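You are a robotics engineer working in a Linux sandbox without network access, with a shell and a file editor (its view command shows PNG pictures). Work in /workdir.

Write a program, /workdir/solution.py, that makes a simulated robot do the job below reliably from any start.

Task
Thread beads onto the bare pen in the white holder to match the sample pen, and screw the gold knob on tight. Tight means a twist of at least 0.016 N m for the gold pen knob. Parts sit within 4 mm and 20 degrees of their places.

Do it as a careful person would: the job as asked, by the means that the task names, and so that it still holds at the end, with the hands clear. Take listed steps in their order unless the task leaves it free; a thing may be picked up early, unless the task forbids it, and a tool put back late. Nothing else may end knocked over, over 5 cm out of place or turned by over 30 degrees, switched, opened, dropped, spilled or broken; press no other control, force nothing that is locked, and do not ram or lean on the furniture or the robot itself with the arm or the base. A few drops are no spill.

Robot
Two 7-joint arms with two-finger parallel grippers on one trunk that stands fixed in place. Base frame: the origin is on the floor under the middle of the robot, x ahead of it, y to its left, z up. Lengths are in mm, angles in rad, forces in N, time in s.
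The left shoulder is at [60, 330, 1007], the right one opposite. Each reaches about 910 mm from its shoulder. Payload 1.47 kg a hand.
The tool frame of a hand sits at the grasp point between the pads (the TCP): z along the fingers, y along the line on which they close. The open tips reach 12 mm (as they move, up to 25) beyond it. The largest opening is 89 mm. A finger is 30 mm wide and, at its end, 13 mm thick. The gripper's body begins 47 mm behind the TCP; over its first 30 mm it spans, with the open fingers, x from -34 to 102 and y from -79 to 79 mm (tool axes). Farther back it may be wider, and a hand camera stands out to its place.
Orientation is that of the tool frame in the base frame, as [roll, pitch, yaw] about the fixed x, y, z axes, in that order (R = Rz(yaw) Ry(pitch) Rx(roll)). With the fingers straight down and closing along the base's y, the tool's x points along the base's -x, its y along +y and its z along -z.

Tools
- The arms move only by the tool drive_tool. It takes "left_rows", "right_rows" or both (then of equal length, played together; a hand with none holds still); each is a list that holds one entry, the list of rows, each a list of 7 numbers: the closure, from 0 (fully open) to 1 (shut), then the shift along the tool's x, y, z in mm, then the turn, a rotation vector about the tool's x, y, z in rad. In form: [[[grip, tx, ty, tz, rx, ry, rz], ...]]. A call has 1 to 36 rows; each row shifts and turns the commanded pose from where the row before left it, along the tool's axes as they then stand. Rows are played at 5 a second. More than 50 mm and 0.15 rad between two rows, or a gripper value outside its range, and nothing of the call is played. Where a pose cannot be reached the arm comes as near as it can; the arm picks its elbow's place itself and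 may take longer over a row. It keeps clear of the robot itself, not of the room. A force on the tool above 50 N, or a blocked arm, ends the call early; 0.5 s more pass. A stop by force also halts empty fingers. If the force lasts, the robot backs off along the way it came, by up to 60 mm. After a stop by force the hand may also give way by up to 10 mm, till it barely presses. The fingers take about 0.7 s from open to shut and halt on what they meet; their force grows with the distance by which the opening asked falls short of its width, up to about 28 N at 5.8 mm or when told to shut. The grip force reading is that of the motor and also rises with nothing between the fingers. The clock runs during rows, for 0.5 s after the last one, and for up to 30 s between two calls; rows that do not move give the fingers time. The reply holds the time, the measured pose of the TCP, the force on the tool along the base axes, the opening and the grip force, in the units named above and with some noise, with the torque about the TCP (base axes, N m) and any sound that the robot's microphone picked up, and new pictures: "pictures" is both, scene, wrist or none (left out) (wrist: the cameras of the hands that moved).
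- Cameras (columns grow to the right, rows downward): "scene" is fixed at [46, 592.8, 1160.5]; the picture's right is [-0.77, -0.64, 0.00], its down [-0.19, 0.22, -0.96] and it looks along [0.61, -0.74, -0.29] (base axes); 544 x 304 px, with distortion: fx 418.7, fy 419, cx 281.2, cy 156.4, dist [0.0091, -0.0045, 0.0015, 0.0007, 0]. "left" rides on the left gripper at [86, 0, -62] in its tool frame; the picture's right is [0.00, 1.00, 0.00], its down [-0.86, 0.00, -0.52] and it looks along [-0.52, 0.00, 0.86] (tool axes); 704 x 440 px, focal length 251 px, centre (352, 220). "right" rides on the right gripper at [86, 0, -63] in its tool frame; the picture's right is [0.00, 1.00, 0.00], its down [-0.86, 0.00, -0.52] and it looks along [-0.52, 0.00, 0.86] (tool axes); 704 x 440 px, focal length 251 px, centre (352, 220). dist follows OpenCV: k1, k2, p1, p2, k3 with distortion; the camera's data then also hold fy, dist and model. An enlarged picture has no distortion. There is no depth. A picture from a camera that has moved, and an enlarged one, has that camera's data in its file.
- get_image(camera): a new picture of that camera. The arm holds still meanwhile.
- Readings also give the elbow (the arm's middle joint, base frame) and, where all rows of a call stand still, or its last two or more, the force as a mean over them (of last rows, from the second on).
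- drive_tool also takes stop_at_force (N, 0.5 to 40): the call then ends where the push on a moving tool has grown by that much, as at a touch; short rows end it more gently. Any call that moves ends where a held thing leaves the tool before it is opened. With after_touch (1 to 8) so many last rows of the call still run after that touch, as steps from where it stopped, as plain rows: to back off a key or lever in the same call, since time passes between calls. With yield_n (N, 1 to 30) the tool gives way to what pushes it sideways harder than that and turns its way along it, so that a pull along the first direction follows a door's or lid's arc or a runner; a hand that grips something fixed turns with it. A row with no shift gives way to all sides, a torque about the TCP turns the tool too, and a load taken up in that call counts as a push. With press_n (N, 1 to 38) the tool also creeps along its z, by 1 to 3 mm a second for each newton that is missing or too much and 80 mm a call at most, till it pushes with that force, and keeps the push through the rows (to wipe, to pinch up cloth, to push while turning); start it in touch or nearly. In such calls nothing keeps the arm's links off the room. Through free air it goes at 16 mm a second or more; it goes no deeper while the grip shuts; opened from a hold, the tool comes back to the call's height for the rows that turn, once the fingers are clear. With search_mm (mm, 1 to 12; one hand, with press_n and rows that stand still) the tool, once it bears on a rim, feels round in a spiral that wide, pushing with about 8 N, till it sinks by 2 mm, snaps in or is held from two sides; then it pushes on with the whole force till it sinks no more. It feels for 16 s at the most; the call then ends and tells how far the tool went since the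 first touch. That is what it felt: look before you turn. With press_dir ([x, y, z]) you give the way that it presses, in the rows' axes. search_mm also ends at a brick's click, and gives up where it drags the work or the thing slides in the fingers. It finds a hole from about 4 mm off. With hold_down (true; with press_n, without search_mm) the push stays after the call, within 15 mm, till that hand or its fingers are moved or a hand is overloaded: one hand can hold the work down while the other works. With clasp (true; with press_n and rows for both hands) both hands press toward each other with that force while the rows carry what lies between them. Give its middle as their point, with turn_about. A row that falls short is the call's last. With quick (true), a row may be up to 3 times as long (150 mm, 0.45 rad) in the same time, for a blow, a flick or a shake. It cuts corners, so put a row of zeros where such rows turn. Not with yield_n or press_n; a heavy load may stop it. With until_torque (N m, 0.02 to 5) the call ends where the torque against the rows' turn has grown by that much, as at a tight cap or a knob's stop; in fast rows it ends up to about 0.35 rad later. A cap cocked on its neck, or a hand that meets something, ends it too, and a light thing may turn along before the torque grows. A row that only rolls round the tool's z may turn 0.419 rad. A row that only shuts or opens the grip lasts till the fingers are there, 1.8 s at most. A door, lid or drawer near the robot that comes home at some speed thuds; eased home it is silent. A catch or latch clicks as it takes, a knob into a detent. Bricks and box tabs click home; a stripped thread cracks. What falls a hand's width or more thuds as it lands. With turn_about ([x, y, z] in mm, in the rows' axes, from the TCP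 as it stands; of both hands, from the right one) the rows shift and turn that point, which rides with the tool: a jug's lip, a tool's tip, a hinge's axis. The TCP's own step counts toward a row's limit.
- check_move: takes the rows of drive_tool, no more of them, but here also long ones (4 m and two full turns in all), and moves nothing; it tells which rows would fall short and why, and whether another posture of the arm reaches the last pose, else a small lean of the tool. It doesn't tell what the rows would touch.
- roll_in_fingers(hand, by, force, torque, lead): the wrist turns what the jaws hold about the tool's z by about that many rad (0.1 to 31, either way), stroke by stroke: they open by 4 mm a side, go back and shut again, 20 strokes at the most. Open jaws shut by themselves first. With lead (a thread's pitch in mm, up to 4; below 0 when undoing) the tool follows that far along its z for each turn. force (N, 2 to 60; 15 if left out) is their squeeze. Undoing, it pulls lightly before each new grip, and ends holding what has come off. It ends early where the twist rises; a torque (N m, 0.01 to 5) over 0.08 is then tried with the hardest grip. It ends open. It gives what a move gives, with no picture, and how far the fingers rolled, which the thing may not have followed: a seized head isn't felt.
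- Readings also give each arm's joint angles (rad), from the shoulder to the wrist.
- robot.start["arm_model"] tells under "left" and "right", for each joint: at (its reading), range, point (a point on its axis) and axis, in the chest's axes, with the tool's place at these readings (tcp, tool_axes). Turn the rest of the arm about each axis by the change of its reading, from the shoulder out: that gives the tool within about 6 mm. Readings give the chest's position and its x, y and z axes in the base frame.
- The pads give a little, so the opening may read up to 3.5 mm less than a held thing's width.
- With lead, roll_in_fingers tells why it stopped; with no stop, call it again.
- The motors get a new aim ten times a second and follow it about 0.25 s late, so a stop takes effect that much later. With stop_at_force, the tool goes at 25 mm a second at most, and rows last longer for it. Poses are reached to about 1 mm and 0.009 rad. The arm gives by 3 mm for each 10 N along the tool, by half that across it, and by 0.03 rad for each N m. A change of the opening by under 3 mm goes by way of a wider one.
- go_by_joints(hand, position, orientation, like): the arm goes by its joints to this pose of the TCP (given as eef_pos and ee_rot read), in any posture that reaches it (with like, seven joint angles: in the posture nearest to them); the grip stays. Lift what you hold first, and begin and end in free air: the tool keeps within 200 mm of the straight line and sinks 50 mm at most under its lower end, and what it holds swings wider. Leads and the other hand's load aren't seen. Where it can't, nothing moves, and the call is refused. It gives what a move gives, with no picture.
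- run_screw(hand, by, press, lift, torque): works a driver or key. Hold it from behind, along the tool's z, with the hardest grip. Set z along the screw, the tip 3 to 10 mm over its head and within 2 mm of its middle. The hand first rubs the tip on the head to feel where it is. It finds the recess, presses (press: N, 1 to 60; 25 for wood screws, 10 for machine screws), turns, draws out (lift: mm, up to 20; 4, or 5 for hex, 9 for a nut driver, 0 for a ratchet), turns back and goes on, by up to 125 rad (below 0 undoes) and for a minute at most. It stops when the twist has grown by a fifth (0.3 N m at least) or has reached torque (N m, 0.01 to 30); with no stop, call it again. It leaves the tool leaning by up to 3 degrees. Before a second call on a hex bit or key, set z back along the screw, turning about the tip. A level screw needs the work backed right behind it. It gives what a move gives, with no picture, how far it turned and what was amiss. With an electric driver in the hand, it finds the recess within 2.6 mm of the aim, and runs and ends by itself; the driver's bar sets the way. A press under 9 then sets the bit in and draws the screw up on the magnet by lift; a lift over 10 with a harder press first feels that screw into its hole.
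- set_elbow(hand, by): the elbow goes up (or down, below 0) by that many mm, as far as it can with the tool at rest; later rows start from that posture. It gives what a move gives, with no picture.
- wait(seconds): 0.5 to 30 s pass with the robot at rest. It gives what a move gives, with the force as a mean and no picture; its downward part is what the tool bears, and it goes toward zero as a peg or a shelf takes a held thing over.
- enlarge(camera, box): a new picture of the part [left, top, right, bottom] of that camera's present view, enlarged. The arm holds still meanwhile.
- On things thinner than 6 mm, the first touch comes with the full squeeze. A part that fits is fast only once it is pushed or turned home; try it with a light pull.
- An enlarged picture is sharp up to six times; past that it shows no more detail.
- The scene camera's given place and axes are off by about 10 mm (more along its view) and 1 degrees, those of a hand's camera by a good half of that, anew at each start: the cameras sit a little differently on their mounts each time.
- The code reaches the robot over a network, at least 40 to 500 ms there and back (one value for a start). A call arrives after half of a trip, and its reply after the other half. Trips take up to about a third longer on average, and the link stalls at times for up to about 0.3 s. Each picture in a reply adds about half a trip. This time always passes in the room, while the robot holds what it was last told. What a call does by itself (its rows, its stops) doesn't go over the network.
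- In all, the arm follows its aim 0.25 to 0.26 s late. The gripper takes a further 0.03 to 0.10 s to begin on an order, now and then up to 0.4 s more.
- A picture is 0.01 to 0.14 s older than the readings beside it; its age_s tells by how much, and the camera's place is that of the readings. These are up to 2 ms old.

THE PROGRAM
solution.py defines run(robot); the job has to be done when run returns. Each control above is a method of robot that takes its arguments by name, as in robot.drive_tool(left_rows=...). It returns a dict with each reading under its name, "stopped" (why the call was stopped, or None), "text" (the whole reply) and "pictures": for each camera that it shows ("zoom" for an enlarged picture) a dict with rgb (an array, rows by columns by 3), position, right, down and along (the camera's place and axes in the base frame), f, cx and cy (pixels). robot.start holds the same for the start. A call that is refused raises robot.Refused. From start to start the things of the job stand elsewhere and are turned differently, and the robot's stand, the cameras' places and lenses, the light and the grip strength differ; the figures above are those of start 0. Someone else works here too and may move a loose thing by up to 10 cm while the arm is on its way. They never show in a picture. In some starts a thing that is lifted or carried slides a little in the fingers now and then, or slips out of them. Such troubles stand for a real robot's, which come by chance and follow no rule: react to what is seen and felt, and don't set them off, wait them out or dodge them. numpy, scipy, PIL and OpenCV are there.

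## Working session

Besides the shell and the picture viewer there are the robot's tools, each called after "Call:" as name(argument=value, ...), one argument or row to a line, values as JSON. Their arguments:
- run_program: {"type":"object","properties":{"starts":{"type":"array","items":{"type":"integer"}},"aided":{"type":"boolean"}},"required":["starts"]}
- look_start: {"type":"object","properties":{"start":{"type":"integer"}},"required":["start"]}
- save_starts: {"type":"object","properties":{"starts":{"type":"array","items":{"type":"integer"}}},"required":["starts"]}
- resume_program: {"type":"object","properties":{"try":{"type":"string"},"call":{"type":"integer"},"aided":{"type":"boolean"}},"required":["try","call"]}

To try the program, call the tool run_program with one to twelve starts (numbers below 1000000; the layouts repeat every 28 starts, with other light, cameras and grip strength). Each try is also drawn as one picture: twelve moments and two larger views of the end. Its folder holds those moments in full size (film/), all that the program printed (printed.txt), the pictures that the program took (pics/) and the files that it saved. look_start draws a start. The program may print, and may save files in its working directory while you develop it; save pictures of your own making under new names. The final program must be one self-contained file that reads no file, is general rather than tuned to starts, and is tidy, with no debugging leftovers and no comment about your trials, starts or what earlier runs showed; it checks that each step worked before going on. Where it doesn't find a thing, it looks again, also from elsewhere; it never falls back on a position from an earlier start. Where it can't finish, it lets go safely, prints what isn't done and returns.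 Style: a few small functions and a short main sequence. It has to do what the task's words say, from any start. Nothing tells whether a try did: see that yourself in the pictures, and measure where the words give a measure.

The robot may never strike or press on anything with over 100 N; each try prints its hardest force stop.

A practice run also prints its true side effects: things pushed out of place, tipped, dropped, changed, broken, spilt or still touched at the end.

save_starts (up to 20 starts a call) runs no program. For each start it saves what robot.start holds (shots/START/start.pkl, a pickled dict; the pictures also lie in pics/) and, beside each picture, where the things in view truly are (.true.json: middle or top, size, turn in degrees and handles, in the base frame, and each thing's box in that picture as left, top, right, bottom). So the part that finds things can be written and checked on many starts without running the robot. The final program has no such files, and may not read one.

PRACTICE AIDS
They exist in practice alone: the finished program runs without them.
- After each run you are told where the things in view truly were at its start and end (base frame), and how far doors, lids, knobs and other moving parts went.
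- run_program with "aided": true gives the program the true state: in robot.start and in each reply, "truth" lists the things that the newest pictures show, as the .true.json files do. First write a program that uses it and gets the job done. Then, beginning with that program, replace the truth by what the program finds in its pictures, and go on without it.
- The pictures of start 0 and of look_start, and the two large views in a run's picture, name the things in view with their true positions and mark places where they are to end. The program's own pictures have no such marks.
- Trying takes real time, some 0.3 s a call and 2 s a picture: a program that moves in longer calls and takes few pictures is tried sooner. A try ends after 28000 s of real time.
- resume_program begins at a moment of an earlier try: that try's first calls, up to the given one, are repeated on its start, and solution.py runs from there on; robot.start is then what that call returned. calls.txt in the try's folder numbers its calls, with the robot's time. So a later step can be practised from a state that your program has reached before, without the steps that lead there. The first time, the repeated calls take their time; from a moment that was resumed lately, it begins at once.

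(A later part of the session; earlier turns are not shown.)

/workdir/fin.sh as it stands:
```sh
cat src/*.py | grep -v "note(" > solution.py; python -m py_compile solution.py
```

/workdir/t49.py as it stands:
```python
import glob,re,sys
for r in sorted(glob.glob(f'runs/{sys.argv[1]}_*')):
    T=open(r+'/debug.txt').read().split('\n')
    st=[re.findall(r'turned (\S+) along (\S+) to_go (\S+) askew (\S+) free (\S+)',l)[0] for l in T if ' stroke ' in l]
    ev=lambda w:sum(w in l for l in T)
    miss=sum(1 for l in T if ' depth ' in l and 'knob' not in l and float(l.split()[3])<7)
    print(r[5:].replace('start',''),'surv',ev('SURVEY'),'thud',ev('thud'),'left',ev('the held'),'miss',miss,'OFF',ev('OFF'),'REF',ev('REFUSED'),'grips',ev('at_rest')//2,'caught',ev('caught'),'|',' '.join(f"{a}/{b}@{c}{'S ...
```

```bash
cd /workdir && cat src/c_view.py src/e_find.py
```

```text
# ---------------------------------------------------------------- pictures

class Camera:
    """The camera of a picture, corrected by its mount's shift and turn."""

    def __init__(self, picture, mount):
        axes = np.array([picture["right"], picture["down"], picture["along"]]).T
        self.eye = np.array(picture["position"]) + axes @ mount[:3]
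        self.axes = axes @ rot(mount[3:] / 250)
        self.f = picture["f"]
        self.centre = np.array([picture["cx"], picture["cy"]]) - 0.5

    def pixels(self, points):
        local = (points - self.eye) @ self.axes
        return self.centre + self.f * local[..., :2] / np.maximum(local[..., 2:], 1)

    def rays(self, pixels):
        return np.c_[(pixels - self.centre) / self.f, np.ones(len(pixels))] @ self.axes.T


class View(Camera):
    """A picture as the log of its colours against the grey of the table."""

    def __init__(self, picture, mount=np.zeros(6), grey=np.zeros(3)):
        super().__init__(picture, mount)
        self.light = np.log(cv2.GaussianBlur(picture["rgb"].astype(np.float32), (0, 0), 0.7) + 6) - np.float32(grey)
        self.edge_maps = {}

    def edges(self, blur):
        if blur not in self.edge_maps:
            self.edge_maps[blur] = cv2.GaussianBlur(edge_field(self.light), (0, 0), blur)
        return self.edge_maps[blur]


def tint(light):
    return light - light.mean(-1, keepdims=True)


def likeness(light, colour):
    """From 0 to 1: how much each pixel looks like the colour. Its brightness counts little."""
    seen, wanted = tint(light), tint(np.float32(colour))
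    strength = np.clip(seen @ wanted / (wanted @ wanted), 0.75, 1.25)[..., None]
    off_tint = length(seen - strength * wanted) / (0.05 + 0.07 * length(wanted))
    off_brightness = (light.mean(-1) - np.float32(np.mean(colour))) / (0.55 + 2 * length(wanted))
    return np.exp(-0.5 * (off_tint ** 2 + off_brightness ** 2))


def edge_field(light):
    """Strength (0 to 1) and direction of the edges, as a vector at twice the edge's angle."""
    layers = np.dstack([light.mean(2), 2 * tint(light)])
    dx, dy = (cv2.Sobel(layers, -1, *order, scale=1 / 8) for order in ((1, 0), (0, 1)))
    xx, yy, xy = ((a * b).sum(2) for a, b in ((dx, dx), (dy, dy), (dx, dy)))
    strength = np.sqrt(xx + yy) + 1e-6
    return np.dstack([yy - xx, -2 * xy]) / (strength * (strength + 0.06))[..., None]


def sample(image, pixels, outside=0.0):
    """The image's values at any array of pixel positions."""
    flat = pixels.reshape(-1, 2)
    table = np.resize(flat.astype(np.float32), (len(flat) // 512 + 1, 512, 2))
    values = cv2.remap(image, table, None, cv2.INTER_LINEAR, borderValue=(outside,) * 4)
    return values.reshape(-1, *image.shape[2:])[:len(flat)].reshape(*pixels.shape[:-1], *image.shape[2:])


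def table_points(step, height, wider=0):
    """A level grid over the part of the table in front of the robot, wider by so much on each side."""
    x, y = np.arange(380, 935, step), np.arange(-450 - wider, 450 + wider, step)
    return grid(x, y, [height]).reshape(len(x), len(y), 3)


def matched_pixels(views):
    """For each pair of views, the pixels at which both show the same speck of the table."""
    sift, found = cv2.SIFT_create(1500, contrastThreshold=0.015), []
    plane = table_points(0.7, BOARD)
    for view in views:
        grey = sample(np.exp(view.light.mean(2)) - 6, view.pixels(plane))
        keys, marks = sift.detectAndCompute(np.uint8(np.clip(grey, 0, 255)), None)
        found.append((plane[0, 0] + 0.7 * np.array([[k.pt[1], k.pt[0], 0] for k in keys]), marks))
    matches = []
    for (i, (p, a)), (j, (q, b)) in combinations(enumerate(found), 2):
        good = [(p[m.queryIdx], q[m.trainIdx]) for m, n in cv2.BFMatcher().knnMatch(a, b, k=2)
                if m.distance < 0.7 * n.distance and length(p[m.queryIdx] - q[m.trainIdx]) < 45]
        if good:
            good = rng.permutation(good)[:150]
            matches.append((i, j, views[i].pixels(good[:, 0]), views[j].pixels(good[:, 1])))
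    return matches


def calibrate(pictures):
    """The camera's mount for which the lines of sight of matched specks meet."""
    matches = matched_pixels([View(picture) for picture in pictures])

    def misses(mount):
        views = [Camera(picture, mount) for picture in pictures]
        eye, base, a, b = (np.vstack(column) for column in zip(*[
            (views[i].eye + 0 * u[:, :1], views[j].eye - views[i].eye + 0 * u[:, :1],
             unit(views[i].rays(u)), unit(views[j].rays(v))) for i, j, u, v in matches]))
        across = np.cross(a, b)
        specks = eye + a * ((np.cross(base, b) * across).sum(1) / length(across) ** 2)[:, None]
        spread = np.hypot(length(np.cross(base, a)), length(np.cross(base, b)))
        return np.r_[350 * (across * base).sum(1) / spread, 0.15 * (specks[:, 2] - BOARD)]

    mount = np.zeros(6)
    for scale in (5, 3, 2, 1, 0.5, 0.3, 0.2, 0.2):
        miss = misses(mount)
        slope = np.array([misses(mount + 1e-3 * step) - miss for step in np.eye(6)]).T / 1e-3
        weight = 1 / (1 + (miss / scale) ** 2)
        mount = mount - np.linalg.solve((slope.T * weight) @ slope + 1e-3 * np.eye(6), slope.T @ (weight * miss))
    return mount

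# ---------------------------------------------------------------- finding things on the table

class TopView:
    """Several views laid onto a level plane; only what lies in that plane comes out sharp."""
    STEP = 1.5

    def __init__(self, views, height, wider=0):
        self.plane = table_points(self.STEP, height, wider)
        layers = np.array([sample(view.light, view.pixels(self.plane), np.nan) for view in views])
        seen = np.isfinite(layers[..., :1])
        weights = seen * np.array([unit(view.eye - self.plane)[..., 2:] ** 4 for view in views], np.float32)
        shares = weights / (weights.sum(0) + 0.1)
        self.field = sum(share * np.nan_to_num(edge_field(layer)) for share, layer in zip(shares, layers))
        layers.sort(0)
        count = seen.sum(0, keepdims=True)
        self.light = np.nan_to_num(sum(np.take_along_axis(layers, k, 0)[0] for k in ((count - 1) // 2, count // 2)) / 2)

    def outline(self, corners, blur=1.0):
        """For each place, how well the polygon (corners as complex numbers) round it follows edges."""
        reach = int(abs(corners).max() / self.STEP) + 4
        kernel = np.zeros((2 * reach + 1, 2 * reach + 1), complex)
        for start, end in zip(corners, np.roll(corners, 1)):
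            line = np.linspace(start, end, int(abs(end - start) * 2) + 1) / self.STEP
            direction = np.exp(2j * (np.pi / 2 - np.angle(end - start)))
            np.add.at(kernel, (np.int32(line.real + reach + 0.5), np.int32(line.imag + reach + 0.5)), direction)
        kernel /= abs(kernel).sum()
        return sum(cv2.filter2D(self.field[..., k], -1, cv2.GaussianBlur(part, (0, 0), blur), borderType=0)
                   for k, part in enumerate((kernel.real, kernel.imag)))

    def peaks(self, scores, count, apart):
        """The highest peaks of a stack of score maps: their places, layers and scores."""
        score = np.max(scores, 0)
        around = np.ones((2 * int(apart / self.STEP) + 1,) * 2)
        i, j = np.nonzero((score == cv2.dilate(score, around)) & (score > 0))
        order = np.argsort(-score[i, j])[:count]
        i, j = i[order], j[order]
        return self.plane[i, j], np.argmax(scores, 0)[i, j], score[i, j]

    def rectangles(self, half, turns, count):
        """The likeliest places and turns of a rectangle with these half sides."""
        corners = np.array([[1, 1], [-1, 1], [-1, -1], [1, -1]]) * half @ [1, 1j]
        p, layer, _ = self.peaks([self.outline(corners * np.exp(1j * turn)) for turn in turns], count, 35)
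        return p, rot(turns[layer, None] * UP)


def find_board(views):
    p, R = TopView(views, BOARD).rectangles(BOARD_HALF, np.radians(np.arange(-20, 20, 1)), 1)
    return Pose(p[0], R[0])


def table_grey(views):
    """The commonest colour of the table beside and behind the board."""
    board, points = find_board(views), table_points(4, TABLE)
    points = points[(abs(off_board(board, points) - 100) < 85) & (points[..., 0] > board.p[0] - BOARD_HALF[0])]
    light = np.vstack([sample(view.light, view.pixels(points), np.nan) for view in views])
    light = light[np.isfinite(light[:, 0])]
    grey = np.median(light, 0)
    for _ in range(8):
        grey = np.average(light, 0, np.exp(-(length(tint(light - grey)) / 0.08) ** 2))
    return grey


def fit_pen(filled, views, p, R):
    """The pose of a pen whose holder's top lies at p, upright or leaning, and how well the views bear it out."""
    rough, fine = (fit_of(pen_shape(filled), views, blur) for blur in (2, 1))
    leaning = rot(grid(*[np.arange(-0.3, 0.31, 0.05)] * 2, [0])) @ R
    seeds = p - 22 * leaning[:, :, 2], leaning
    seeds = best(1, *climb(rough, *best(3, *seeds, rough(*seeds)), 2.5, 0.03, 8))
    p, R, values = climb(fine, *seeds, 1, 0.012)
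    return winner(p, R, values + 3 * fit_of(pen_shape(filled, holder=False), views, 1)(p, R))


def find_pens(views, filled):
    """The pen in the white holder, with beads up to a height, and the sample pen in the dark one."""
    top = TopView(views, BOARD + 20)
    p, R = top.rectangles((35, 35), np.radians(np.arange(0, 90, 5)), 7)
    poses, values = zip(*[fit_pen(filled, views, *place) for place in zip(p, R)])
    dark, white = sorted(np.argsort(values)[-2:],
                         key=lambda i: np.median(top.light[length((top.plane - p[i])[..., :2]) < 33]))
    return poses[white], fit_pen(FULL, views, p[dark], R[dark])[0]


def spots(kind, views, tops, board, spread):
    """Where this kind of part may lie, within about so far of the board; the likeliest place first."""
    circle = kind.shape.radius * 0.9 * np.exp(2j * np.pi * np.arange(24) / 24)
    near = np.exp(-(off_board(board, tops[0].plane) / spread) ** 2)
    colour = np.array([cv2.GaussianBlur(likeness(top.light, kind.colour), (0, 0), 2) * near for top in tops])
    p, layer, score = tops[0].peaks([top.outline(circle) for top in tops] * colour, 40, 8)
    p[:, 2] = np.array([top.plane[0, 0, 2] for top in tops])[layer]
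    p = p[score > 0.25 * score[0]]
    weight = sample(colour.max(0), (p - tops[0].plane[0, 0])[:, 1::-1] / TopView.STEP)
    p, _, values = climb(fit_of(kind.shape, views, 0.7), p, spun(len(p)), 2, [0, 0, 0.4], 7, 10)
    return p[np.argsort(-values * weight)]
```

Call:
run_program(
  starts=[224,225,226,227,228,229,230,231,232,233,234,235],
)

```text
start 224: the program ran to its end; ended at 650 s after 409 calls; force stops 0; side effects: none; picture: runs/047_start224/film.png
truly, at the start (base frame, mm): bare pen stand middle [665.0, -40.0, 844.0], turned -88.0 degrees; blue hexagon bead middle [613.0, 132.0, 763.0], turned -123.0 degrees; white round bead middle [587.0, 37.0, 764.0], turned -81.0 degrees; purple flower bead middle [683.0, 251.0, 754.0], turned 32.0 degrees; green cube bead middle [694.0, 208.0, 756.0], turned -122.0 degrees; red barrel bead middle [746.0, -13.0, 764.0], turned -62.0 degrees; yellow star bead middle [571.0, -199.0, 761.0], turned 104.0 degrees; pink round bead middle [623.0, 209.0, 757.0], turned 136.0 degrees; gold pen knob middle [552.0, -136.0, 758.0], turned -92.0 degrees; finished sample pen middle [720.0, -148.0, 849.0], turned -88.0 degrees; cream bead board middle [664.0, -20.0, 754.0], turned -88.0 degrees; black round bead middle [602.0, 81.0, 765.0], turned -65.0 degrees; orange cube bead middle [664.0, 33.0, 764.0], turned 27.0 degrees
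truly, at the end (base frame, mm): bare pen stand middle [663.0, -40.0, 844.0], turned -92.0 degrees; blue hexagon bead middle [663.0, -40.0, 847.0], turned -161.0 degrees; white round bead middle [664.0, -39.0, 859.0], turned -139.0 degrees; purple flower bead middle [664.0, -39.0, 869.0], turned 2.0 degrees; green cube bead middle [664.0, -39.0, 880.0], turned -123.0 degrees; red barrel bead middle [663.0, -39.0, 893.0], turned -15.0 degrees; yellow star bead middle [663.0, -39.0, 904.0], turned -117.0 degrees; pink round bead middle [663.0, -39.0, 915.0], turned 111.0 degrees; gold pen knob middle [663.0, -40.0, 932.0], turned 66.0 degrees
truly, parts that move: top left drawer slides from 0 (shut) to 360 (open) mm: 0 at the start, 0 to 0 on the way, 0 at the end; middle left drawer slides from 0 (shut) to 360 (open) mm: 0 at the start, 0 to 0 on the way, 0 at the end

start 225: the program ran to its end; ended at 1264 s after 738 calls; force stops 0; side effects: none; picture: runs/047_start225/film.png
truly, at the start (base frame, mm): bare pen stand middle [613.0, -194.0, 844.0], turned -5.0 degrees; blue hexagon bead middle [587.0, -37.0, 763.0], turned -47.0 degrees; white round bead middle [664.0, -289.0, 756.0], turned 151.0 degrees; purple flower bead middle [616.0, 218.0, 754.0], turned -97.0 degrees; green cube bead middle [740.0, 194.0, 756.0], turned -54.0 degrees; red barrel bead middle [758.0, 32.0, 764.0], turned 159.0 degrees; yellow star bead middle [765.0, -18.0, 762.0], turned -12.0 degrees; pink round bead middle [591.0, 155.0, 757.0], turned -128.0 degrees; gold pen knob middle [732.0, -104.0, 766.0], turned 120.0 degrees; black round bead middle [617.0, 22.0, 765.0], turned -68.0 degrees; orange cube bead middle [677.0, -29.0, 764.0],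 turned 24.0 degrees; cream bead board middle [674.0, -82.0, 754.0], turned -91.0 degrees
truly, at the end (base frame, mm): bare pen stand middle [620.0, -185.0, 844.0], turned -15.0 degrees; blue hexagon bead middle [621.0, -185.0, 847.0], turned -97.0 degrees; white round bead middle [620.0, -185.0, 859.0], turned 149.0 degrees; purple flower bead middle [621.0, -185.0, 869.0], turned -137.0 degrees; green cube bead middle [621.0, -185.0, 880.0], turned 179.0 degrees; red barrel bead middle [621.0, -185.0, 893.0], turned -46.0 degrees; yellow star bead middle [620.0, -186.0, 904.0], turned -18.0 degrees; pink round bead middle [621.0, -185.0, 915.0], turned -144.0 degrees; gold pen knob middle [620.0, -185.0, 932.0], turned 127.0 degrees
truly, parts that move: top left drawer slides from 0 (shut) to 360 (open) mm: 0 at the start, 0 to 0 on the way, 0 at the end; middle left drawer slides from 0 (shut) to 360 (open) mm: 0 at the start, 0 to 0 on the way, 0 at the end

start 226: the program ran to its end; ended at 908 s after 507 calls; force stops 0; side effects: none; picture: runs/047_start226/film.png
truly, at the start (base frame, mm): bare pen stand middle [645.0, -90.0, 844.0], turned -90.0 degrees; blue hexagon bead middle [687.0, 78.0, 763.0], turned 92.0 degrees; white round bead middle [558.0, -90.0, 764.0], turned -67.0 degrees; purple flower bead middle [629.0, 153.0, 754.0], turned -9.0 degrees; green cube bead middle [685.0, 195.0, 756.0], turned -92.0 degrees; red barrel bead middle [710.0, -62.0, 764.0], turned -111.0 degrees; yellow star bead middle [749.0, -11.0, 761.0], turned -56.0 degrees; pink round bead middle [573.0, 167.0, 757.0], turned 67.0 degrees; gold pen knob middle [600.0, -209.0, 766.0], turned 60.0 degrees; black round bead middle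 [586.0, 34.0, 765.0], turned -67.0 degrees; finished sample pen middle [696.0, -200.0, 849.0], turned -90.0 degrees; cream bead board middle [645.0, -70.0, 754.0], turned -90.0 degrees; orange cube bead middle [647.0, -17.0, 764.0], turned 25.0 degrees
truly, at the end (base frame, mm): bare pen stand middle [639.0, -89.0, 844.0], turned -94.0 degrees; blue hexagon bead middle [639.0, -89.0, 847.0], turned 48.0 degrees; white round bead middle [639.0, -89.0, 859.0], turned -86.0 degrees; purple flower bead middle [639.0, -89.0, 869.0], turned -9.0 degrees; green cube bead middle [639.0, -89.0, 880.0], turned -131.0 degrees; red barrel bead middle [639.0, -89.0, 893.0], turned -92.0 degrees; yellow star bead middle [640.0, -88.0, 904.0], turned -37.0 degrees; pink round bead middle [639.0, -89.0, 915.0], turned 44.0 degrees; gold pen knob middle [639.0, -89.0, 932.0], turned 41.0 degrees
truly, parts that move: top left drawer slides from 0 (shut) to 360 (open) mm: 0 at the start, 0 to 0 on the way, 0 at the end

start 227: the program ran to its end; ended at 732 s after 421 calls; force stops 0; side effects: none; picture: runs/047_start227/film.png
truly, at the start (base frame, mm): bare pen stand middle [524.0, -125.0, 844.0], turned 103.0 degrees; blue hexagon bead middle [637.0, -83.0, 763.0], turned 154.0 degrees; white round bead middle [671.0, -23.0, 764.0], turned 31.0 degrees; purple flower bead middle [554.0, 148.0, 754.0], turned 47.0 degrees; green cube bead middle [499.0, 187.0, 756.0], turned -124.0 degrees; red barrel bead middle [511.0, -45.0, 764.0], turned -141.0 degrees; yellow star bead middle [478.0, -52.0, 762.0], turned -106.0 degrees; pink round bead middle [503.0, 229.0, 757.0], turned 169.0 degrees; gold pen knob middle [529.0, -243.0, 766.0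], turned 161.0 degrees; black round bead middle [511.0, 21.0, 765.0], turned -64.0 degrees; orange cube bead middle [574.0, -26.0, 764.0], turned 28.0 degrees; cream bead board middle [575.0, -79.0, 754.0], turned -87.0 degrees; finished sample pen middle [634.0, -206.0, 849.0], turned -87.0 degrees; swatch card middle [750.0, 173.0, 751.0], turned -86.0 degrees
truly, at the end (base frame, mm): bare pen stand middle [526.0, -124.0, 844.0], turned 99.0 degrees; blue hexagon bead middle [526.0, -123.0, 847.0], turned 170.0 degrees; white round bead middle [526.0, -123.0, 859.0], turned 36.0 degrees; purple flower bead middle [526.0, -124.0, 869.0], turned 14.0 degrees; green cube bead middle [526.0, -124.0, 880.0], turned -145.0 degrees; red barrel bead middle [526.0, -123.0, 893.0], turned -158.0 degrees; yellow star bead middle [525.0, -124.0, 904.0], turned -83.0 degrees; pink round bead middle [526.0, -124.0, 915.0], turned 131.0 degrees; gold pen knob middle [526.0, -124.0, 932.0], turned -176.0 degrees
truly, parts that move: top left drawer slides from 0 (shut) to 360 (open) mm: 0 at the start, 0 to 0 on the way, 0 at the end; middle left drawer slides from 0 (shut) to 360 (open) mm: 0 at the start, 0 to 0 on the way, 0 at the end

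start 228: the program ran to its end; ended at 805 s after 483 calls; force stops 0; side effects: none; picture: runs/047_start228/film.png
truly, at the start (base frame, mm): bare pen stand middle [669.0, 4.0, 844.0], turned -89.0 degrees; blue hexagon bead middle [581.0, -14.0, 763.0], turned 19.0 degrees; white round bead middle [605.0, -218.0, 756.0], turned 177.0 degrees; purple flower bead middle [719.0, 270.0, 754.0], turned -43.0 degrees; green cube bead middle [573.0, 293.0, 756.0], turned -154.0 degrees; red barrel bead middle [726.0, 13.0, 764.0], turned -5.0 degrees; yellow star bead middle [531.0, -11.0, 754.0], turned 1.0 degrees; pink round bead middle [742.0, 181.0, 765.0], turned -47.0 degrees; gold pen knob middle [547.0, 114.0, 759.0], turned 98.0 degrees; black round bead middle [607.0, 126.0, 765.0], turned -66.0 degrees; orange cube bead middle [669.0, 77.0, 764.0], turned 26.0 degrees; finished sample pen middle [723.0, -105.0, 849.0], turned -89.0 degrees; cream bead board middle [668.0, 24.0, 754.0], turned -89.0 degrees
truly, at the end (base frame, mm): bare pen stand middle [674.0, 10.0, 844.0], turned -97.0 degrees; blue hexagon bead middle [675.0, 9.0, 847.0], turned -7.0 degrees; white round bead middle [675.0, 9.0, 859.0], turned -163.0 degrees; purple flower bead middle [675.0, 9.0, 869.0], turned -84.0 degrees; green cube bead middle [675.0, 9.0, 880.0], turned 144.0 degrees; red barrel bead middle [675.0, 9.0, 893.0], turned 40.0 degrees; yellow star bead middle [674.0, 8.0, 904.0], turned 6.0 degrees; pink round bead middle [674.0, 9.0, 915.0], turned -76.0 degrees; gold pen knob middle [674.0, 10.0, 932.0], turned 65.0 degrees
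truly, parts that move: top left drawer slides from 0 (shut) to 360 (open) mm: 0 at the start, 0 to 0 on the way, 0 at the end; middle left drawer slides from 0 (shut) to 360 (open) mm: 0 at the start, 0 to 0 on the way, 0 at the end

start 229: the program ran to its end; ended at 848 s after 526 calls; force stops 0; side effects: none; picture: runs/047_start229/film.png
truly, at the start (base frame, mm): bare pen stand middle [777.0, 43.0, 844.0], turned 179.0 degrees; blue hexagon bead middle [723.0, 137.0, 763.0], turned 37.0 degrees; white round bead middle [694.0, -10.0, 764.0], turned -118.0 degrees; purple flower bead middle [681.0, 248.0, 754.0], turned -139.0 degrees; green cube bead middle [580.0, 279.0, 756.0], turned -33.0 degrees; red barrel bead middle [588.0, 49.0, 764.0], turned -106.0 degrees; yellow star bead middle [636.0, 36.0, 762.0], turned 28.0 degrees; pink round bead middle [596.0, 185.0, 765.0], turned -167.0 degrees; gold pen knob middle [570.0, -33.0, 766.0], turned -54.0 degrees; black round bead middle [601.0, 138.0, 765.0], turned -67.0 degrees; orange cube bead middle [662.0, 88.0, 764.0], turned 25.0 degrees; finished sample pen middle [712.0, -95.0, 849.0], turned -90.0 degrees; cream bead board middle [660.0, 35.0, 754.0], turned -90.0 degrees
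truly, at the end (base frame, mm): bare pen stand middle [770.0, 46.0, 844.0], turned -175.0 degrees; blue hexagon bead middle [770.0, 46.0, 847.0], turned 0.0 degrees; white round bead middle [770.0, 46.0, 859.0], turned -108.0 degrees; purple flower bead middle [770.0, 46.0, 869.0], turned -102.0 degrees; green cube bead middle [771.0, 46.0, 880.0], turned -110.0 degrees; red barrel bead middle [771.0, 46.0, 893.0], turned -134.0 degrees; yellow star bead middle [771.0, 45.0, 904.0], turned 4.0 degrees; pink round bead middle [772.0, 45.0, 915.0], turned 132.0 degrees; gold pen knob middle [772.0, 46.0, 932.0], turned -31.0 degrees
truly, parts that move: top left drawer slides from 0 (shut) to 360 (open) mm: 0 at the start, 0 to 0 on the way, 0 at the end; middle left drawer slides from 0 (shut) to 360 (open) mm: 0 at the start, 0 to 0 on the way, 0 at the end

start 230: the program ran to its end; ended at 802 s after 548 calls; force stops 0; side effects: none; picture: runs/047_start230/film.png
truly, at the start (base frame, mm): bare pen stand middle [676.0, 7.0, 844.0], turned -84.0 degrees; blue hexagon bead middle [604.0, -39.0, 763.0], turned 30.0 degrees; white round bead middle [578.0, -136.0, 764.0], turned -52.0 degrees; purple flower bead middle [649.0, 261.0, 754.0], turned 133.0 degrees; green cube bead middle [618.0, 200.0, 764.0], turned 27.0 degrees; red barrel bead middle [603.0, 145.0, 764.0], turned 129.0 degrees; yellow star bead middle [598.0, 24.0, 762.0], turned 163.0 degrees; pink round bead middle [531.0, 218.0, 758.0], turned 108.0 degrees; gold pen knob middle [563.0, 46.0, 766.0], turned -3.0 degrees; black round bead middle [568.0, 137.0, 765.0], turned -67.0 degrees; orange cube bead middle [629.0, 87.0, 764.0], turned 25.0 degrees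; cream bead board middle [627.0, 34.0, 754.0], turned -90.0 degrees; finished sample pen middle [678.0, -96.0, 849.0], turned -90.0 degrees
truly, at the end (base frame, mm): bare pen stand middle [675.0, 29.0, 844.0], turned -94.0 degrees; blue hexagon bead middle [675.0, 29.0, 847.0], turned -9.0 degrees; white round bead middle [675.0, 29.0, 859.0], turned -50.0 degrees; purple flower bead middle [675.0, 29.0, 869.0], turned 38.0 degrees; green cube bead middle [675.0, 29.0, 880.0], turned -56.0 degrees; red barrel bead middle [675.0, 29.0, 893.0], turned 87.0 degrees; yellow star bead middle [676.0, 30.0, 904.0], turned 161.0 degrees; pink round bead middle [675.0, 29.0, 915.0], turned -45.0 degrees; gold pen knob middle [675.0, 29.0, 932.0], turned -3.0 degrees
truly, parts that move: top left drawer slides from 0 (shut) to 360 (open) mm: 0 at the start, 0 to 0 on the way, 0 at the end; middle left drawer slides from 0 (shut) to 360 (open) mm: 0 at the start, 0 to 0 on the way, 0 at the end

start 231: the program ran to its end; ended at 1055 s after 592 calls; force stops 0; side effects: none; picture: runs/047_start231/film.png
truly, at the start (base frame, mm): bare pen stand middle [647.0, -53.0, 844.0], turned 77.0 degrees; blue hexagon bead middle [546.0, -26.0, 763.0], turned 77.0 degrees; white round bead middle [729.0, -1.0, 756.0], turned 157.0 degrees; purple flower bead middle [684.0, 122.0, 762.0], turned -161.0 degrees; green cube bead middle [606.0, 154.0, 764.0], turned 74.0 degrees; red barrel bead middle [531.0, -163.0, 764.0], turned 6.0 degrees; yellow star bead middle [713.0, 47.0, 761.0], turned -74.0 degrees; pink round bead middle [540.0, 201.0, 757.0], turned -24.0 degrees; gold pen knob middle [566.0, -158.0, 766.0], turned -15.0 degrees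; finished sample pen middle [662.0, -145.0, 849.0], turned -90.0 degrees; black round bead middle [551.0, 88.0, 765.0], turned -67.0 degrees; cream bead board middle [610.0, -15.0, 754.0], turned -90.0 degrees; orange cube bead middle [612.0, 38.0, 764.0], turned 25.0 degrees
truly, at the end (base frame, mm): bare pen stand middle [648.0, -51.0, 844.0], turned 72.0 degrees; blue hexagon bead middle [649.0, -51.0, 847.0], turned 52.0 degrees; white round bead middle [649.0, -50.0, 859.0], turned 134.0 degrees; purple flower bead middle [649.0, -51.0, 869.0], turned 168.0 degrees; green cube bead middle [648.0, -50.0, 880.0], turned -36.0 degrees; red barrel bead middle [649.0, -51.0, 893.0], turned 9.0 degrees; yellow star bead middle [648.0, -51.0, 904.0], turned -51.0 degrees; pink round bead middle [648.0, -51.0, 915.0], turned -45.0 degrees; gold pen knob middle [648.0, -51.0, 932.0], turned -26.0 degrees
truly, parts that move: top left drawer slides from 0 (shut) to 360 (open) mm: 0 at the start, 0 to 0 on the way, 0 at the end

start 232: the program ran to its end; ended at 589 s after 399 calls; force stops 0; side effects: none; picture: runs/047_start232/film.png
truly, at the start (base frame, mm): bare pen stand middle [605.0, -151.0, 844.0], turned -92.0 degrees; blue hexagon bead middle [727.0, 3.0, 763.0], turned 123.0 degrees; white round bead middle [775.0, 15.0, 756.0], turned -136.0 degrees; purple flower bead middle [706.0, 274.0, 754.0], turned 142.0 degrees; green cube bead middle [750.0, 241.0, 756.0], turned -125.0 degrees; red barrel bead middle [634.0, -17.0, 764.0], turned -111.0 degrees; yellow star bead middle [701.0, -36.0, 762.0], turned 180.0 degrees; pink round bead middle [620.0, 247.0, 757.0], turned 53.0 degrees; gold pen knob middle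 [694.0, 75.0, 766.0], turned 61.0 degrees; black round bead middle [596.0, 121.0, 765.0], turned -68.0 degrees; finished sample pen middle [702.0, -114.0, 849.0], turned -91.0 degrees; orange cube bead middle [655.0, 70.0, 764.0], turned 24.0 degrees; cream bead board middle [652.0, 17.0, 754.0], turned -91.0 degrees
truly, at the end (base frame, mm): bare pen stand middle [603.0, -145.0, 844.0], turned -100.0 degrees; blue hexagon bead middle [604.0, -145.0, 847.0], turned 108.0 degrees; white round bead middle [604.0, -145.0, 859.0], turned -149.0 degrees; purple flower bead middle [603.0, -144.0, 869.0], turned 109.0 degrees; green cube bead middle [603.0, -144.0, 880.0], turned -143.0 degrees; red barrel bead middle [603.0, -144.0, 893.0], turned -122.0 degrees; yellow star bead middle [604.0, -143.0, 904.0], turned 155.0 degrees; pink round bead middle [603.0, -144.0, 915.0], turned 19.0 degrees; gold pen knob middle [603.0, -145.0, 932.0], turned 31.0 degrees
truly, parts that move: top left drawer slides from 0 (shut) to 360 (open) mm: 0 at the start, 0 to 0 on the way, 0 at the end

start 233: the program ran to its end; ended at 764 s after 478 calls; force stops 0; side effects: none; picture: runs/047_start233/film.png
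truly, at the start (base frame, mm): bare pen stand middle [649.0, -44.0, 844.0], turned 176.0 degrees; blue hexagon bead middle [785.0, -36.0, 763.0], turned -159.0 degrees; white round bead middle [629.0, 45.0, 764.0], turned 142.0 degrees; purple flower bead middle [705.0, 302.0, 754.0], turned 84.0 degrees; green cube bead middle [762.0, 270.0, 756.0], turned 54.0 degrees; red barrel bead middle [628.0, 188.0, 764.0], turned 22.0 degrees; yellow star bead middle [733.0, -179.0, 754.0], turned 22.0 degrees; pink round bead middle [648.0, 290.0, 757.0], turned -118.0 degrees; gold pen knob middle [783.0, 58.0, 766.0], turned 94.0 degrees; black round bead middle [651.0, 138.0, 765.0], turned -67.0 degrees; orange cube bead middle [712.0, 88.0, 764.0], turned 25.0 degrees; cream bead board middle [710.0, 35.0, 754.0], turned -90.0 degrees
truly, at the end (base frame, mm): bare pen stand middle [647.0, -44.0, 844.0], turned 175.0 degrees; blue hexagon bead middle [647.0, -44.0, 847.0], turned -157.0 degrees; white round bead middle [647.0, -44.0, 859.0], turned 11.0 degrees; purple flower bead middle [647.0, -44.0, 869.0], turned 57.0 degrees; green cube bead middle [647.0, -44.0, 880.0], turned 141.0 degrees; red barrel bead middle [647.0, -44.0, 893.0], turned -3.0 degrees; yellow star bead middle [647.0, -45.0, 904.0], turned 17.0 degrees; pink round bead middle [647.0, -43.0, 915.0], turned -152.0 degrees; gold pen knob middle [647.0, -44.0, 932.0], turned 87.0 degrees
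truly, parts that move: top left drawer slides from 0 (shut) to 360 (open) mm: 0 at the start, 0 to 0 on the way, 0 at the end; middle left drawer slides from 0 (shut) to 360 (open) mm: 0 at the start, 0 to 0 on the way, 0 at the end

start 234: the program ran to its end; ended at 858 s after 512 calls; force stops 0; side effects: none; picture: runs/047_start234/film.png
truly, at the start (base frame, mm): bare pen stand middle [731.0, 20.0, 841.0], turned -89.0 degrees; blue hexagon bead middle [697.0, 182.0, 763.0], turned 67.0 degrees; white round bead middle [511.0, -122.0, 764.0], turned 66.0 degrees; purple flower bead middle [567.0, 314.0, 754.0], turned 41.0 degrees; green cube bead middle [662.0, 259.0, 756.0], turned -40.0 degrees; red barrel bead middle [557.0, 1.0, 764.0], turned -22.0 degrees; yellow star bead middle [491.0, 26.0, 754.0], turned 175.0 degrees; pink round bead middle [613.0, 256.0, 757.0], turned 107.0 degrees; gold pen knob middle [596.0, -98.0, 766.0], turned -32.0 degrees; black round bead middle [551.0, 138.0, 765.0], turned -67.0 degrees; orange cube bead middle [612.0, 88.0, 764.0], turned 25.0 degrees; cream bead board middle [610.0, 35.0, 754.0], turned -90.0 degrees; finished sample pen middle [662.0, -95.0, 849.0], turned -90.0 degrees
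truly, at the end (base frame, mm): bare pen stand middle [734.0, 19.0, 841.0], turned -87.0 degrees; blue hexagon bead middle [735.0, 18.0, 844.0], turned 60.0 degrees; white round bead middle [737.0, 18.0, 855.0], turned 57.0 degrees; purple flower bead middle [739.0, 18.0, 865.0], turned 15.0 degrees; green cube bead middle [741.0, 18.0, 876.0], turned -106.0 degrees; red barrel bead middle [743.0, 18.0, 889.0], turned -98.0 degrees; yellow star bead middle [745.0, 19.0, 900.0], turned -155.0 degrees; pink round bead middle [747.0, 18.0, 911.0], turned 79.0 degrees; gold pen knob middle [750.0, 19.0, 928.0], turned -44.0 degrees
truly, parts that move: top left drawer slides from 0 (shut) to 360 (open) mm: 0 at the start, 0 to 0 on the way, 0 at the end; middle left drawer slides from 0 (shut) to 360 (open) mm: 0 at the start, 0 to 0 on the way, 0 at the end

start 235: the program ran to its end; ended at 893 s after 473 calls; force stops 0; side effects: none; picture: runs/047_start235/film.png
truly, at the start (base frame, mm): bare pen stand middle [560.0, -35.0, 844.0], turned -90.0 degrees; blue hexagon bead middle [483.0, 22.0, 763.0], turned -29.0 degrees; white round bead middle [466.0, -125.0, 764.0], turned 26.0 degrees; purple flower bead middle [476.0, 200.0, 754.0], turned -107.0 degrees; green cube bead middle [658.0, 231.0, 756.0], turned 163.0 degrees; red barrel bead middle [643.0, 72.0, 764.0], turned 147.0 degrees; yellow star bead middle [496.0, 1.0, 762.0], turned 86.0 degrees; pink round bead middle [655.0, 168.0, 758.0], turned 40.0 degrees; gold pen knob middle [525.0, -139.0, 766.0], turned -70.0 degrees; black round bead middle [501.0, 88.0, 765.0], turned -67.0 degrees; orange cube bead middle [562.0, 38.0, 764.0], turned 25.0 degrees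; finished sample pen middle [612.0, -145.0, 849.0], turned -90.0 degrees; cream bead board middle [560.0, -15.0, 754.0], turned -90.0 degrees; swatch card middle [750.0, 223.0, 751.0], turned -86.0 degrees
truly, at the end (base frame, mm): bare pen stand middle [561.0, -32.0, 844.0], turned -93.0 degrees; blue hexagon bead middle [561.0, -32.0, 847.0], turned -13.0 degrees; white round bead middle [561.0, -32.0, 859.0], turned -19.0 degrees; purple flower bead middle [560.0, -32.0, 869.0], turned -125.0 degrees; green cube bead middle [560.0, -32.0, 880.0], turned 138.0 degrees; red barrel bead middle [560.0, -32.0, 893.0], turned 164.0 degrees; yellow star bead middle [561.0, -32.0, 904.0], turned 108.0 degrees; pink round bead middle [560.0, -32.0, 915.0], turned -76.0 degrees; gold pen knob middle [561.0, -32.0, 932.0], turned -69.0 degrees
truly, parts that move: top left drawer slides from 0 (shut) to 360 (open) mm: 0 at the start, 0 to 0 on the way, 0 at the end; middle left drawer slides from 0 (shut) to 360 (open) mm: 0 at the start, 0 to 0 on the way, 0 at the end
```

```bash
cd /workdir && python3 t49.py 047
```

```text
047_224 surv 1 thud 0 left 0 miss 0 OFF 1 REF 1 grips 8 caught 1 | 0.70/0.06@-1.24 0.08/-0.01@-1.33S 0.03/-0.00@-1.36S askew 0.06
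047_225 surv 4 thud 2 left 2 miss 7 OFF 0 REF 2 grips 14 caught 2 | 0.70/0.01@-0.67 0.69/0.03@-1.33S 0.04/0.04@-1.33S askew 0.17
047_226 surv 2 thud 0 left 0 miss 4 OFF 1 REF 0 grips 9 caught 1 | 0.69/-0.01@-1.31 0.03/0.01@-1.33S 0.05/0.03@-1.35S askew 0.05
047_227 surv 1 thud 0 left 0 miss 0 OFF 0 REF 6 grips 8 caught 1 | 0.70/0.02@-1.37 0.03/0.01@-1.40S 0.03/-0.01@-1.44S askew 0.06
047_228 surv 1 thud 0 left 0 miss 1 OFF 0 REF 0 grips 8 caught 1 | 0.69/-0.00@-0.67 0.51/0.04@-1.15S 0.04/0.02@-1.18S askew 0.13
047_229 surv 2 thud 0 left 0 miss 0 OFF 0 REF 0 grips 8 caught 1 | 0.69/0.00@-0.70 0.33/-0.00@-1.04S 0.11/0.02@-1.12S askew -0.10
047_230 surv 2 thud 0 left 0 miss 2 OFF 0 REF 0 grips 10 caught 1 | 0.69/0.02@-0.67 0.12/-0.01@-0.80S 0.01/0.01@-0.80S askew 0.16
047_231 surv 3 thud 2 left 2 miss 0 OFF 0 REF 1 grips 14 caught 1 | 0.69/0.02@-1.36 0.09/0.02@-1.43S 0.11/0.03@-1.51S askew 0.10
047_232 surv 1 thud 0 left 0 miss 0 OFF 0 REF 0 grips 8 caught 1 | 0.70/0.01@-0.70 0.68/0.01@-1.37S 0.04/0.02@-1.39S askew 0.15
047_233 surv 2 thud 1 left 1 miss 0 OFF 0 REF 0 grips 10 caught 1 | 0.70/0.01@-0.72 0.56/0.03@-1.25S 0.04/-0.02@-1.30S askew 0.02
047_234 surv 1 thud 0 left 0 miss 0 OFF 0 REF 0 grips 8 caught 1 | 0.36/0.00@-1.30S 0.14/-0.00@-1.44S 0.00/0.00@-1.44S askew -0.03
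047_235 surv 2 thud 0 left 0 miss 2 OFF 0 REF 0 grips 9 caught 1 | 0.70/0.02@-0.66 0.66/-0.03@-1.35S 0.07/0.02@-1.40S askew 0.06
```

```bash
cd /workdir && md5sum solution.py && for r in 047_start225 047_start226; do echo == $r; grep -E "depth|held |rod_tip [0-9]|thud|SURVEY|caught|follow [a-z]|plan " runs/$r/debug.txt | cut -c1-175 | head -90; done
```

```text
25317a08d70386760b278f8c1919e35f  solution.py
== 047_start225
[0 0s] SURVEY {'pens': True}
[43 86s] plan blue hexagon bead 1 cost 3.59 tilt 0.00 hold 4.68 held [ 0.    0.   20.32] roll 0.25
[48 95s] plan blue hexagon bead 1 cost 3.66 tilt 0.00 hold 4.68 held [-0.   -0.   20.32] roll 0.26
[58 112s] rod_tip 8.35
[60 115s] follow blue hexagon bead 8.66 4.24 3.13
[60 115s] held [ 0.23 -0.   19.9 ] [ 0. -0. -1.] seen [-0.52  1.53 20.42] [ 0. -0. -1.]
[62 120s] depth 2.56 26.00
[70 128s] rod_tip 9.48
[72 131s] follow blue hexagon bead 3.28 3.32 3.43
[72 131s] held [ 0.23 -0.   19.9 ] [ 0. -0. -1.] seen [-0.24  1.6  21.46] [ 0. -0. -1.]
[74 135s] depth 1.38 26.00
[82 144s] rod_tip 9.45
[84 146s] follow blue hexagon bead 8.05 3.41 3.14
[84 146s] held [ 0.23 -0.   19.9 ] [ 0. -0. -1.] seen [-0.13  1.86 21.32] [ 0. -0. -1.]
[86 152s] depth 26.83 26.00
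[98 168s] plan white round bead 1 cost 2.43 tilt 0.00 hold 5.10 held [ 0.  -0.  19.9] roll -0.08
[103 177s] plan white round bead 1 cost 2.51 tilt 0.00 hold 5.10 held [-0.   0.  19.9] roll -0.06
[113 194s] rod_tip 9.56
[115 197s] follow white round bead 20.10 0.16 0.60
[115 197s] held [-1.79 -0.   20.5 ] [-0. -0. -1.] seen [-1.96  1.52 20.32] [-0. -0. -1.]
[117 202s] depth 26.78 27.00
[129 218s] plan purple flower bead 1 cost 13.43 tilt 40.00 hold 2.60 held [-12.4   -0.    22.25] roll 0.20
[134 227s] plan purple flower bead 1 cost 13.49 tilt 40.00 hold 2.60 held [-12.4    0.    22.25] roll 0.18
[144 245s] rod_tip 5.15
[146 248s] follow purple flower bead 25.45 -0.68 9.29
[146 248s] held [-11.95   0.    22.35] [ 0.64 -0.   -0.76] seen [-12.14   1.45  22.88] [ 0.64 -0.   -0.76]
[148 254s] depth 24.49 24.00
[160 269s] plan green cube bead 0 cost 8.62 tilt 35.00 hold 3.98 held [-11.    -0.    21.02] roll -0.90
[167 283s] plan green cube bead 0 cost 8.71 tilt 35.00 hold 3.98 held [-11.     0.    21.02] roll -0.86
[177 300s] SURVEY {'wider': 0}
[214 358s] plan green cube bead 0 cost 8.74 tilt 35.00 hold 3.98 held [-11.     0.    21.02] roll 0.99
[221 372s] plan green cube bead 0 cost 8.75 tilt 35.00 hold 3.98 held [-11.    -0.    21.02] roll 0.99
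[226 384s]    text ['heard: thud']
[228 386s]    stopped stopped in row 1 (left hand): the held thing left the tool; the comman [-0.1  0.5  1.3] [0.04 0.02 0.  ]
[238 402s] SURVEY {'wider': 0}
[275 463s] plan green cube bead 1 cost 20.64 tilt 75.00 hold 3.49 held [11.   -0.   21.51] roll -2.53
[280 473s] plan green cube bead 1 cost 20.61 tilt 75.00 hold 3.52 held [11.    0.   21.48] roll -2.53
[290 490s] rod_tip 7.54
[292 493s] follow green cube bead 7.73 12.45 9.43
[292 493s] held [11.01 -0.   22.12] [ 0.97 -0.   -0.26] seen [ 9.6   1.28 22.25] [ 0.97 -0.   -0.26]
[294 497s] depth 0.31 28.00
[302 506s] rod_tip 7.96
[304 509s] follow green cube bead 10.86 9.26 5.19
[304 509s] held [11.01 -0.   22.12] [ 0.97 -0.   -0.26] seen [10.45  1.97 21.77] [ 0.97 -0.   -0.26]
[306 513s] depth -0.42 28.00
[314 521s] rod_tip 7.32
[316 524s] follow green cube bead 10.39 7.28 4.83
[316 524s] held [11.01 -0.   22.12] [ 0.97 -0.   -0.26] seen [ 9.99  1.31 21.39] [ 0.97 -0.   -0.26]
[318 529s] depth -0.01 28.00
[326 537s] rod_tip 8.03
[328 540s] follow green cube bead 11.22 6.79 5.34
[328 540s] held [11.01 -0.   22.12] [ 0.97 -0.   -0.26] seen [10.5   1.45 21.95] [ 0.97 -0.   -0.26]
[330 544s] depth 0.08 28.00
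[338 553s] rod_tip 7.56
[340 556s] follow green cube bead 10.06 6.56 5.58
[340 556s] held [11.01 -0.   22.12] [ 0.97 -0.   -0.26] seen [10.2   1.3  21.52] [ 0.97 -0.   -0.26]
[342 560s] depth -0.03 28.00
[356 585s] plan green cube bead 1 cost 25.19 tilt 90.00 hold 5.82 held [ 0.    0.   19.18] roll -1.01
[361 595s] plan green cube bead 1 cost 25.05 tilt 90.00 hold 5.75 held [ 0.    0.   19.25] roll -0.97
[376 629s] plan green cube bead 0 cost 16.78 tilt 75.00 hold 3.56 held [11.   -0.   21.44] roll -1.51
[383 644s] plan green cube bead 0 cost 16.38 tilt 75.00 hold 3.66 held [11.    0.   21.34] roll -1.53
[393 661s] rod_tip 8.08
[395 664s] follow green cube bead 23.96 6.13 3.24
[395 664s] held [11.84  0.   22.58] [ 0.97 -0.   -0.26] seen [ 9.91  1.07 20.07] [ 0.97 -0.   -0.26]
[397 669s] depth 29.92 28.00
[409 687s] plan red barrel bead 0 cost 7.97 tilt 35.00 hold 4.00 held [-11.    -0.    20.99] roll -0.03
[414 696s] plan red barrel bead 0 cost 8.11 tilt 35.00 hold 4.00 held [-11.    -0.    20.99] roll 0.02
[418 707s]    stopped stopped in row 8 (left hand): the held thing left the tool; the comman [ 0.  -0.4 -0.1] [ 0.    0.03 -0.01]
[418 707s]    text ['heard: thud']
[426 718s] SURVEY {'wider': 0}
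[463 776s] plan red barrel bead 0 cost 29.94 tilt 90.00 hold 4.00 held [-11.    -0.    19.64] roll -0.59
[470 788s] plan red barrel bead 0 cost 30.44 tilt 90.00 hold 4.00 held [-11.    -0.    19.64] roll -0.69
[484 817s] plan red barrel bead 0 cost 11.42 tilt 50.00 hold 4.00 held [11.  -0.  20.5] roll -1.73
[489 826s] plan red barrel bead 0 cost 11.38 tilt 50.00 hold 4.00 held [11.   -0.   20.34] roll -1.71
[499 845s] rod_tip 5.21
[501 849s] follow red barrel bead 30.60 0.90 1.38
[501 849s] held [ 9.47  0.   20.26] [ 0.77  0.   -0.64] seen [ 8.49  0.85 18.79] [ 0.77  0.   -0.64]
[503 854s] depth 28.03 28.00
[515 870s] plan yellow star bead 1 cost 13.25 tilt 35.00 hold 2.60 held [-12.4    0.    22.12] roll 0.00
[522 883s] plan yellow star bead 1 cost 13.23 tilt 35.00 hold 2.60 held [-12.4    0.    22.12] roll 0.00
[532 901s] rod_tip 4.77
[534 903s] follow yellow star bead 43.03 8.87 6.08
[534 903s] held [-13.77  -0.    22.34] [ 0.58  0.   -0.82] seen [-14.64   2.58  22.51] [ 0.58  0.   -0.82]
[536 909s] depth 24.17 24.00
[548 924s] plan pink round bead 1 cost 7.23 tilt 20.00 hold 4.01 held [-8.    0.   20.99] roll -0.05
[553 934s] plan pink round bead 1 cost 7.43 tilt 20.00 hold 4.01 held [-8.   -0.   20.99] roll -0.01
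[563 952s] rod_tip 10.15
[565 954s] follow pink round bead 27.57 1.11 1.97
[565 954s] held [-7.8  -0.   21.74] [ 0.34  0.   -0.94] seen [-8.15  1.78 21.43] [ 0.34  0.   -0.94]
[567 960s] depth 17.57 17.50
== 047_start226
[0 0s] SURVEY {'pens': True}
[43 89s] plan blue hexagon bead 0 cost 9.43 tilt 20.00 hold 3.51 held [-11.     0.    21.49] roll 0.50
[50 104s] plan blue hexagon bead 0 cost 9.51 tilt 20.00 hold 3.51 held [-11.    -0.    21.49] roll 0.47
[60 122s] rod_tip 5.26
[62 125s] follow blue hexagon bead 28.85 5.33 3.10
[62 125s] held [-10.3    0.    22.53] [ 0.34 -0.   -0.94] seen [-9.97  1.64 23.94] [ 0.34 -0.   -0.94]
[64 130s] depth 1.42 26.00
[72 139s] rod_tip 5.62
[74 142s] follow blue hexagon bead 26.63 6.30 3.02
[74 142s] held [-10.3    0.    22.53] [ 0.34 -0.   -0.94] seen [-9.98  2.02 23.86] [ 0.34 -0.   -0.94]
[76 147s] depth 2.36 26.00
[84 156s] rod_tip 5.40
[86 159s] follow blue hexagon bead 27.85 6.95 2.94
[86 159s] held [-10.3    0.    22.53] [ 0.34 -0.   -0.94] seen [-10.06   1.8   23.86] [ 0.34 -0.   -0.94]
[88 165s] depth 27.05 26.00
[100 182s] plan white round bead 1 cost 3.46 tilt 0.00 hold 5.10 held [-0.  -0.  19.9] roll 0.07
[107 197s] plan white round bead 1 cost 3.61 tilt 0.00 hold 5.10 held [ 0.   0.  19.9] roll 0.03
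[117 214s] rod_tip 5.36
[119 216s] follow white round bead 21.01 1.28 1.33
[119 216s] held [ 1.3  0.  21. ] [ 0.  0. -1.] seen [ 1.38  0.36 21.61] [ 0. -0. -1.]
[121 222s] depth 27.31 27.00
[135 242s] plan purple flower bead 0 cost 12.51 tilt 25.00 hold 2.60 held [-12.4   -0.    21.99] roll -0.44
[140 250s] plan purple flower bead 0 cost 12.52 tilt 25.00 hold 2.60 held [-12.4   -0.    21.99] roll -0.44
[150 269s] rod_tip 4.62
[152 273s] follow purple flower bead 17.90 3.70 3.59
[152 273s] held [-11.6    0.    21.95] [ 0.42 -0.   -0.91] seen [-12.44   1.29  20.82] [ 0.42 -0.   -0.91]
[154 279s] depth 25.11 24.00
[166 296s] plan green cube bead 0 cost 7.34 tilt 25.00 hold 4.00 held [-11.    -0.    20.73] roll 0.21
[177 317s] plan green cube bead 0 cost 7.35 tilt 25.00 hold 4.00 held [-11.    -0.    20.73] roll 0.22
[187 334s] rod_tip 5.00
[189 337s] follow green cube bead 26.43 2.09 3.56
[189 337s] held [-11.17   0.    19.73] [ 0.42 -0.   -0.91] seen [-11.09   1.87  19.71] [ 0.42 -0.   -0.91]
[191 342s] depth 2.74 28.00
[199 351s] rod_tip 5.21
[201 355s] follow green cube bead 26.21 2.47 3.00
[201 355s] held [-11.17   0.    19.73] [ 0.42 -0.   -0.91] seen [-10.94   1.7   19.61] [ 0.42 -0.   -0.91]
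[203 360s] depth 1.81 28.00
[211 371s] rod_tip 5.46
[213 374s] follow green cube bead 26.35 3.76 3.75
[213 374s] held [-11.17   0.    19.73] [ 0.42 -0.   -0.91] seen [-10.93   1.44  19.67] [ 0.42 -0.   -0.91]
[215 380s] depth 27.87 28.00
[227 396s] plan red barrel bead 0 cost 10.12 tilt 40.00 hold 3.92 held [-11.     0.    21.08] roll -0.85
[232 405s] plan red barrel bead 0 cost 13.11 tilt 35.00 hold 4.00 held [-11.    -0.    20.99] roll -0.64
[242 424s] rod_tip 4.66
[244 427s] follow red barrel bead 24.86 7.56 4.86
[244 427s] held [-10.21   0.    22.28] [ 0.58  0.   -0.82] seen [-9.93  1.41 21.38] [ 0.58  0.   -0.82]
[246 433s] depth 26.91 28.00
[258 449s] plan yellow star bead 0 cost 14.21 tilt 75.00 hold 3.73 held [-11.     0.    19.26] roll 0.29
[263 458s] plan yellow star bead 0 cost 17.57 tilt 75.00 hold 2.65 held [-11.    -0.    21.45] roll 0.32
[272 473s] SURVEY {'wider': 0}
[309 535s] plan yellow star bead 0 cost 16.06 tilt 40.00 hold 2.60 held [-12.4    0.    22.18] roll 0.06
[316 550s] plan yellow star bead 0 cost 16.17 tilt 40.00 hold 2.60 held [-12.4   -0.    22.18] roll 0.07
[326 568s] rod_tip 5.03
[328 571s] follow yellow star bead 49.77 0.27 0.94
[328 571s] held [-12.    -0.    21.91] [ 0.64  0.   -0.77] seen [-11.58   2.69  21.95] [ 0.64  0.   -0.77]
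[330 577s] depth 27.27 24.00
[342 594s] plan pink round bead 1 cost 7.01 tilt 20.00 hold 4.01 held [-8.    0.   20.99] roll -0.09
[349 607s] plan pink round bead 1 cost 7.13 tilt 20.00 hold 4.01 held [-8.    0.   20.99] roll -0.11
[359 624s] rod_tip 8.51
[361 627s] follow pink round bead 29.79 -0.13 0.34
[361 627s] held [-8.61 -0.   21.24] [ 0.34 -0.   -0.94] seen [-9.16 -0.13 21.51] [ 0.34  0.   -0.94]
[363 632s] depth 17.03 17.50
[375 651s] plan gold knob 1 cost 0.41 tilt 5.00 hold 6.39 held [ 0.    0.   18.61] roll 0.26
[380 661s] plan gold knob 1 cost 1.07 tilt 5.00 hold 6.39 held [-0.   -0.   18.61] roll 0.41
[390 678s] rod_tip 7.22
[392 681s] follow gold knob 19.99 0.57 0.39
[392 681s] held [ 0.83 -0.   18.24] [ 0.09  0.   -1.  ] seen [ 0.36  0.43 17.85] [ 0.09  0.   -1.  ]
[399 692s] knob depth 2.06
[401 696s] caught True -0.12
```

```bash
cd /workdir && sh fin.sh && cp solution.py final_b.py && cp -r src src_047 && md5sum solution.py && wc -l solution.py && diff final_a.py final_b.py; grep -n -i -E "note\(|truth|open\(|pickle|debug|start [0-9]|trial" solution.py; awk 'length>120' solution.py | wc -l; grep -n "print(" solution.py
```

```text
b2ed1a469fca8ccb12b4c205d313fb39  solution.py
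1279 solution.py
696c696
<         return -self.robot.wait(seconds=1)[f"{self.side}_force"][2]
---
>         return -np.mean([self.robot.wait(seconds=0.5)[f"{self.side}_force"][2] for _ in range(5)])
1179,1180c1179
<         if arm.feel(start, -pen.axis, np.r_[-3:6:0.7]):
<             continue
---
>         arm.feel(start, -pen.axis, np.r_[-3:10:0.7])
1183c1182
<         caught = not arm.feel(seated, pen.axis, np.r_[0.6:6:0.6], force=3) or arm.load() > own_load + 2
---
>         caught = not arm.feel(seated, pen.axis, np.r_[0.6:6:0.6], force=3) or arm.load() > own_load + 1.5
0
1277:        print(f"Not done: {left_to_do} ({reason}). Beads on the pen: {len(desk.threaded)}.")
```

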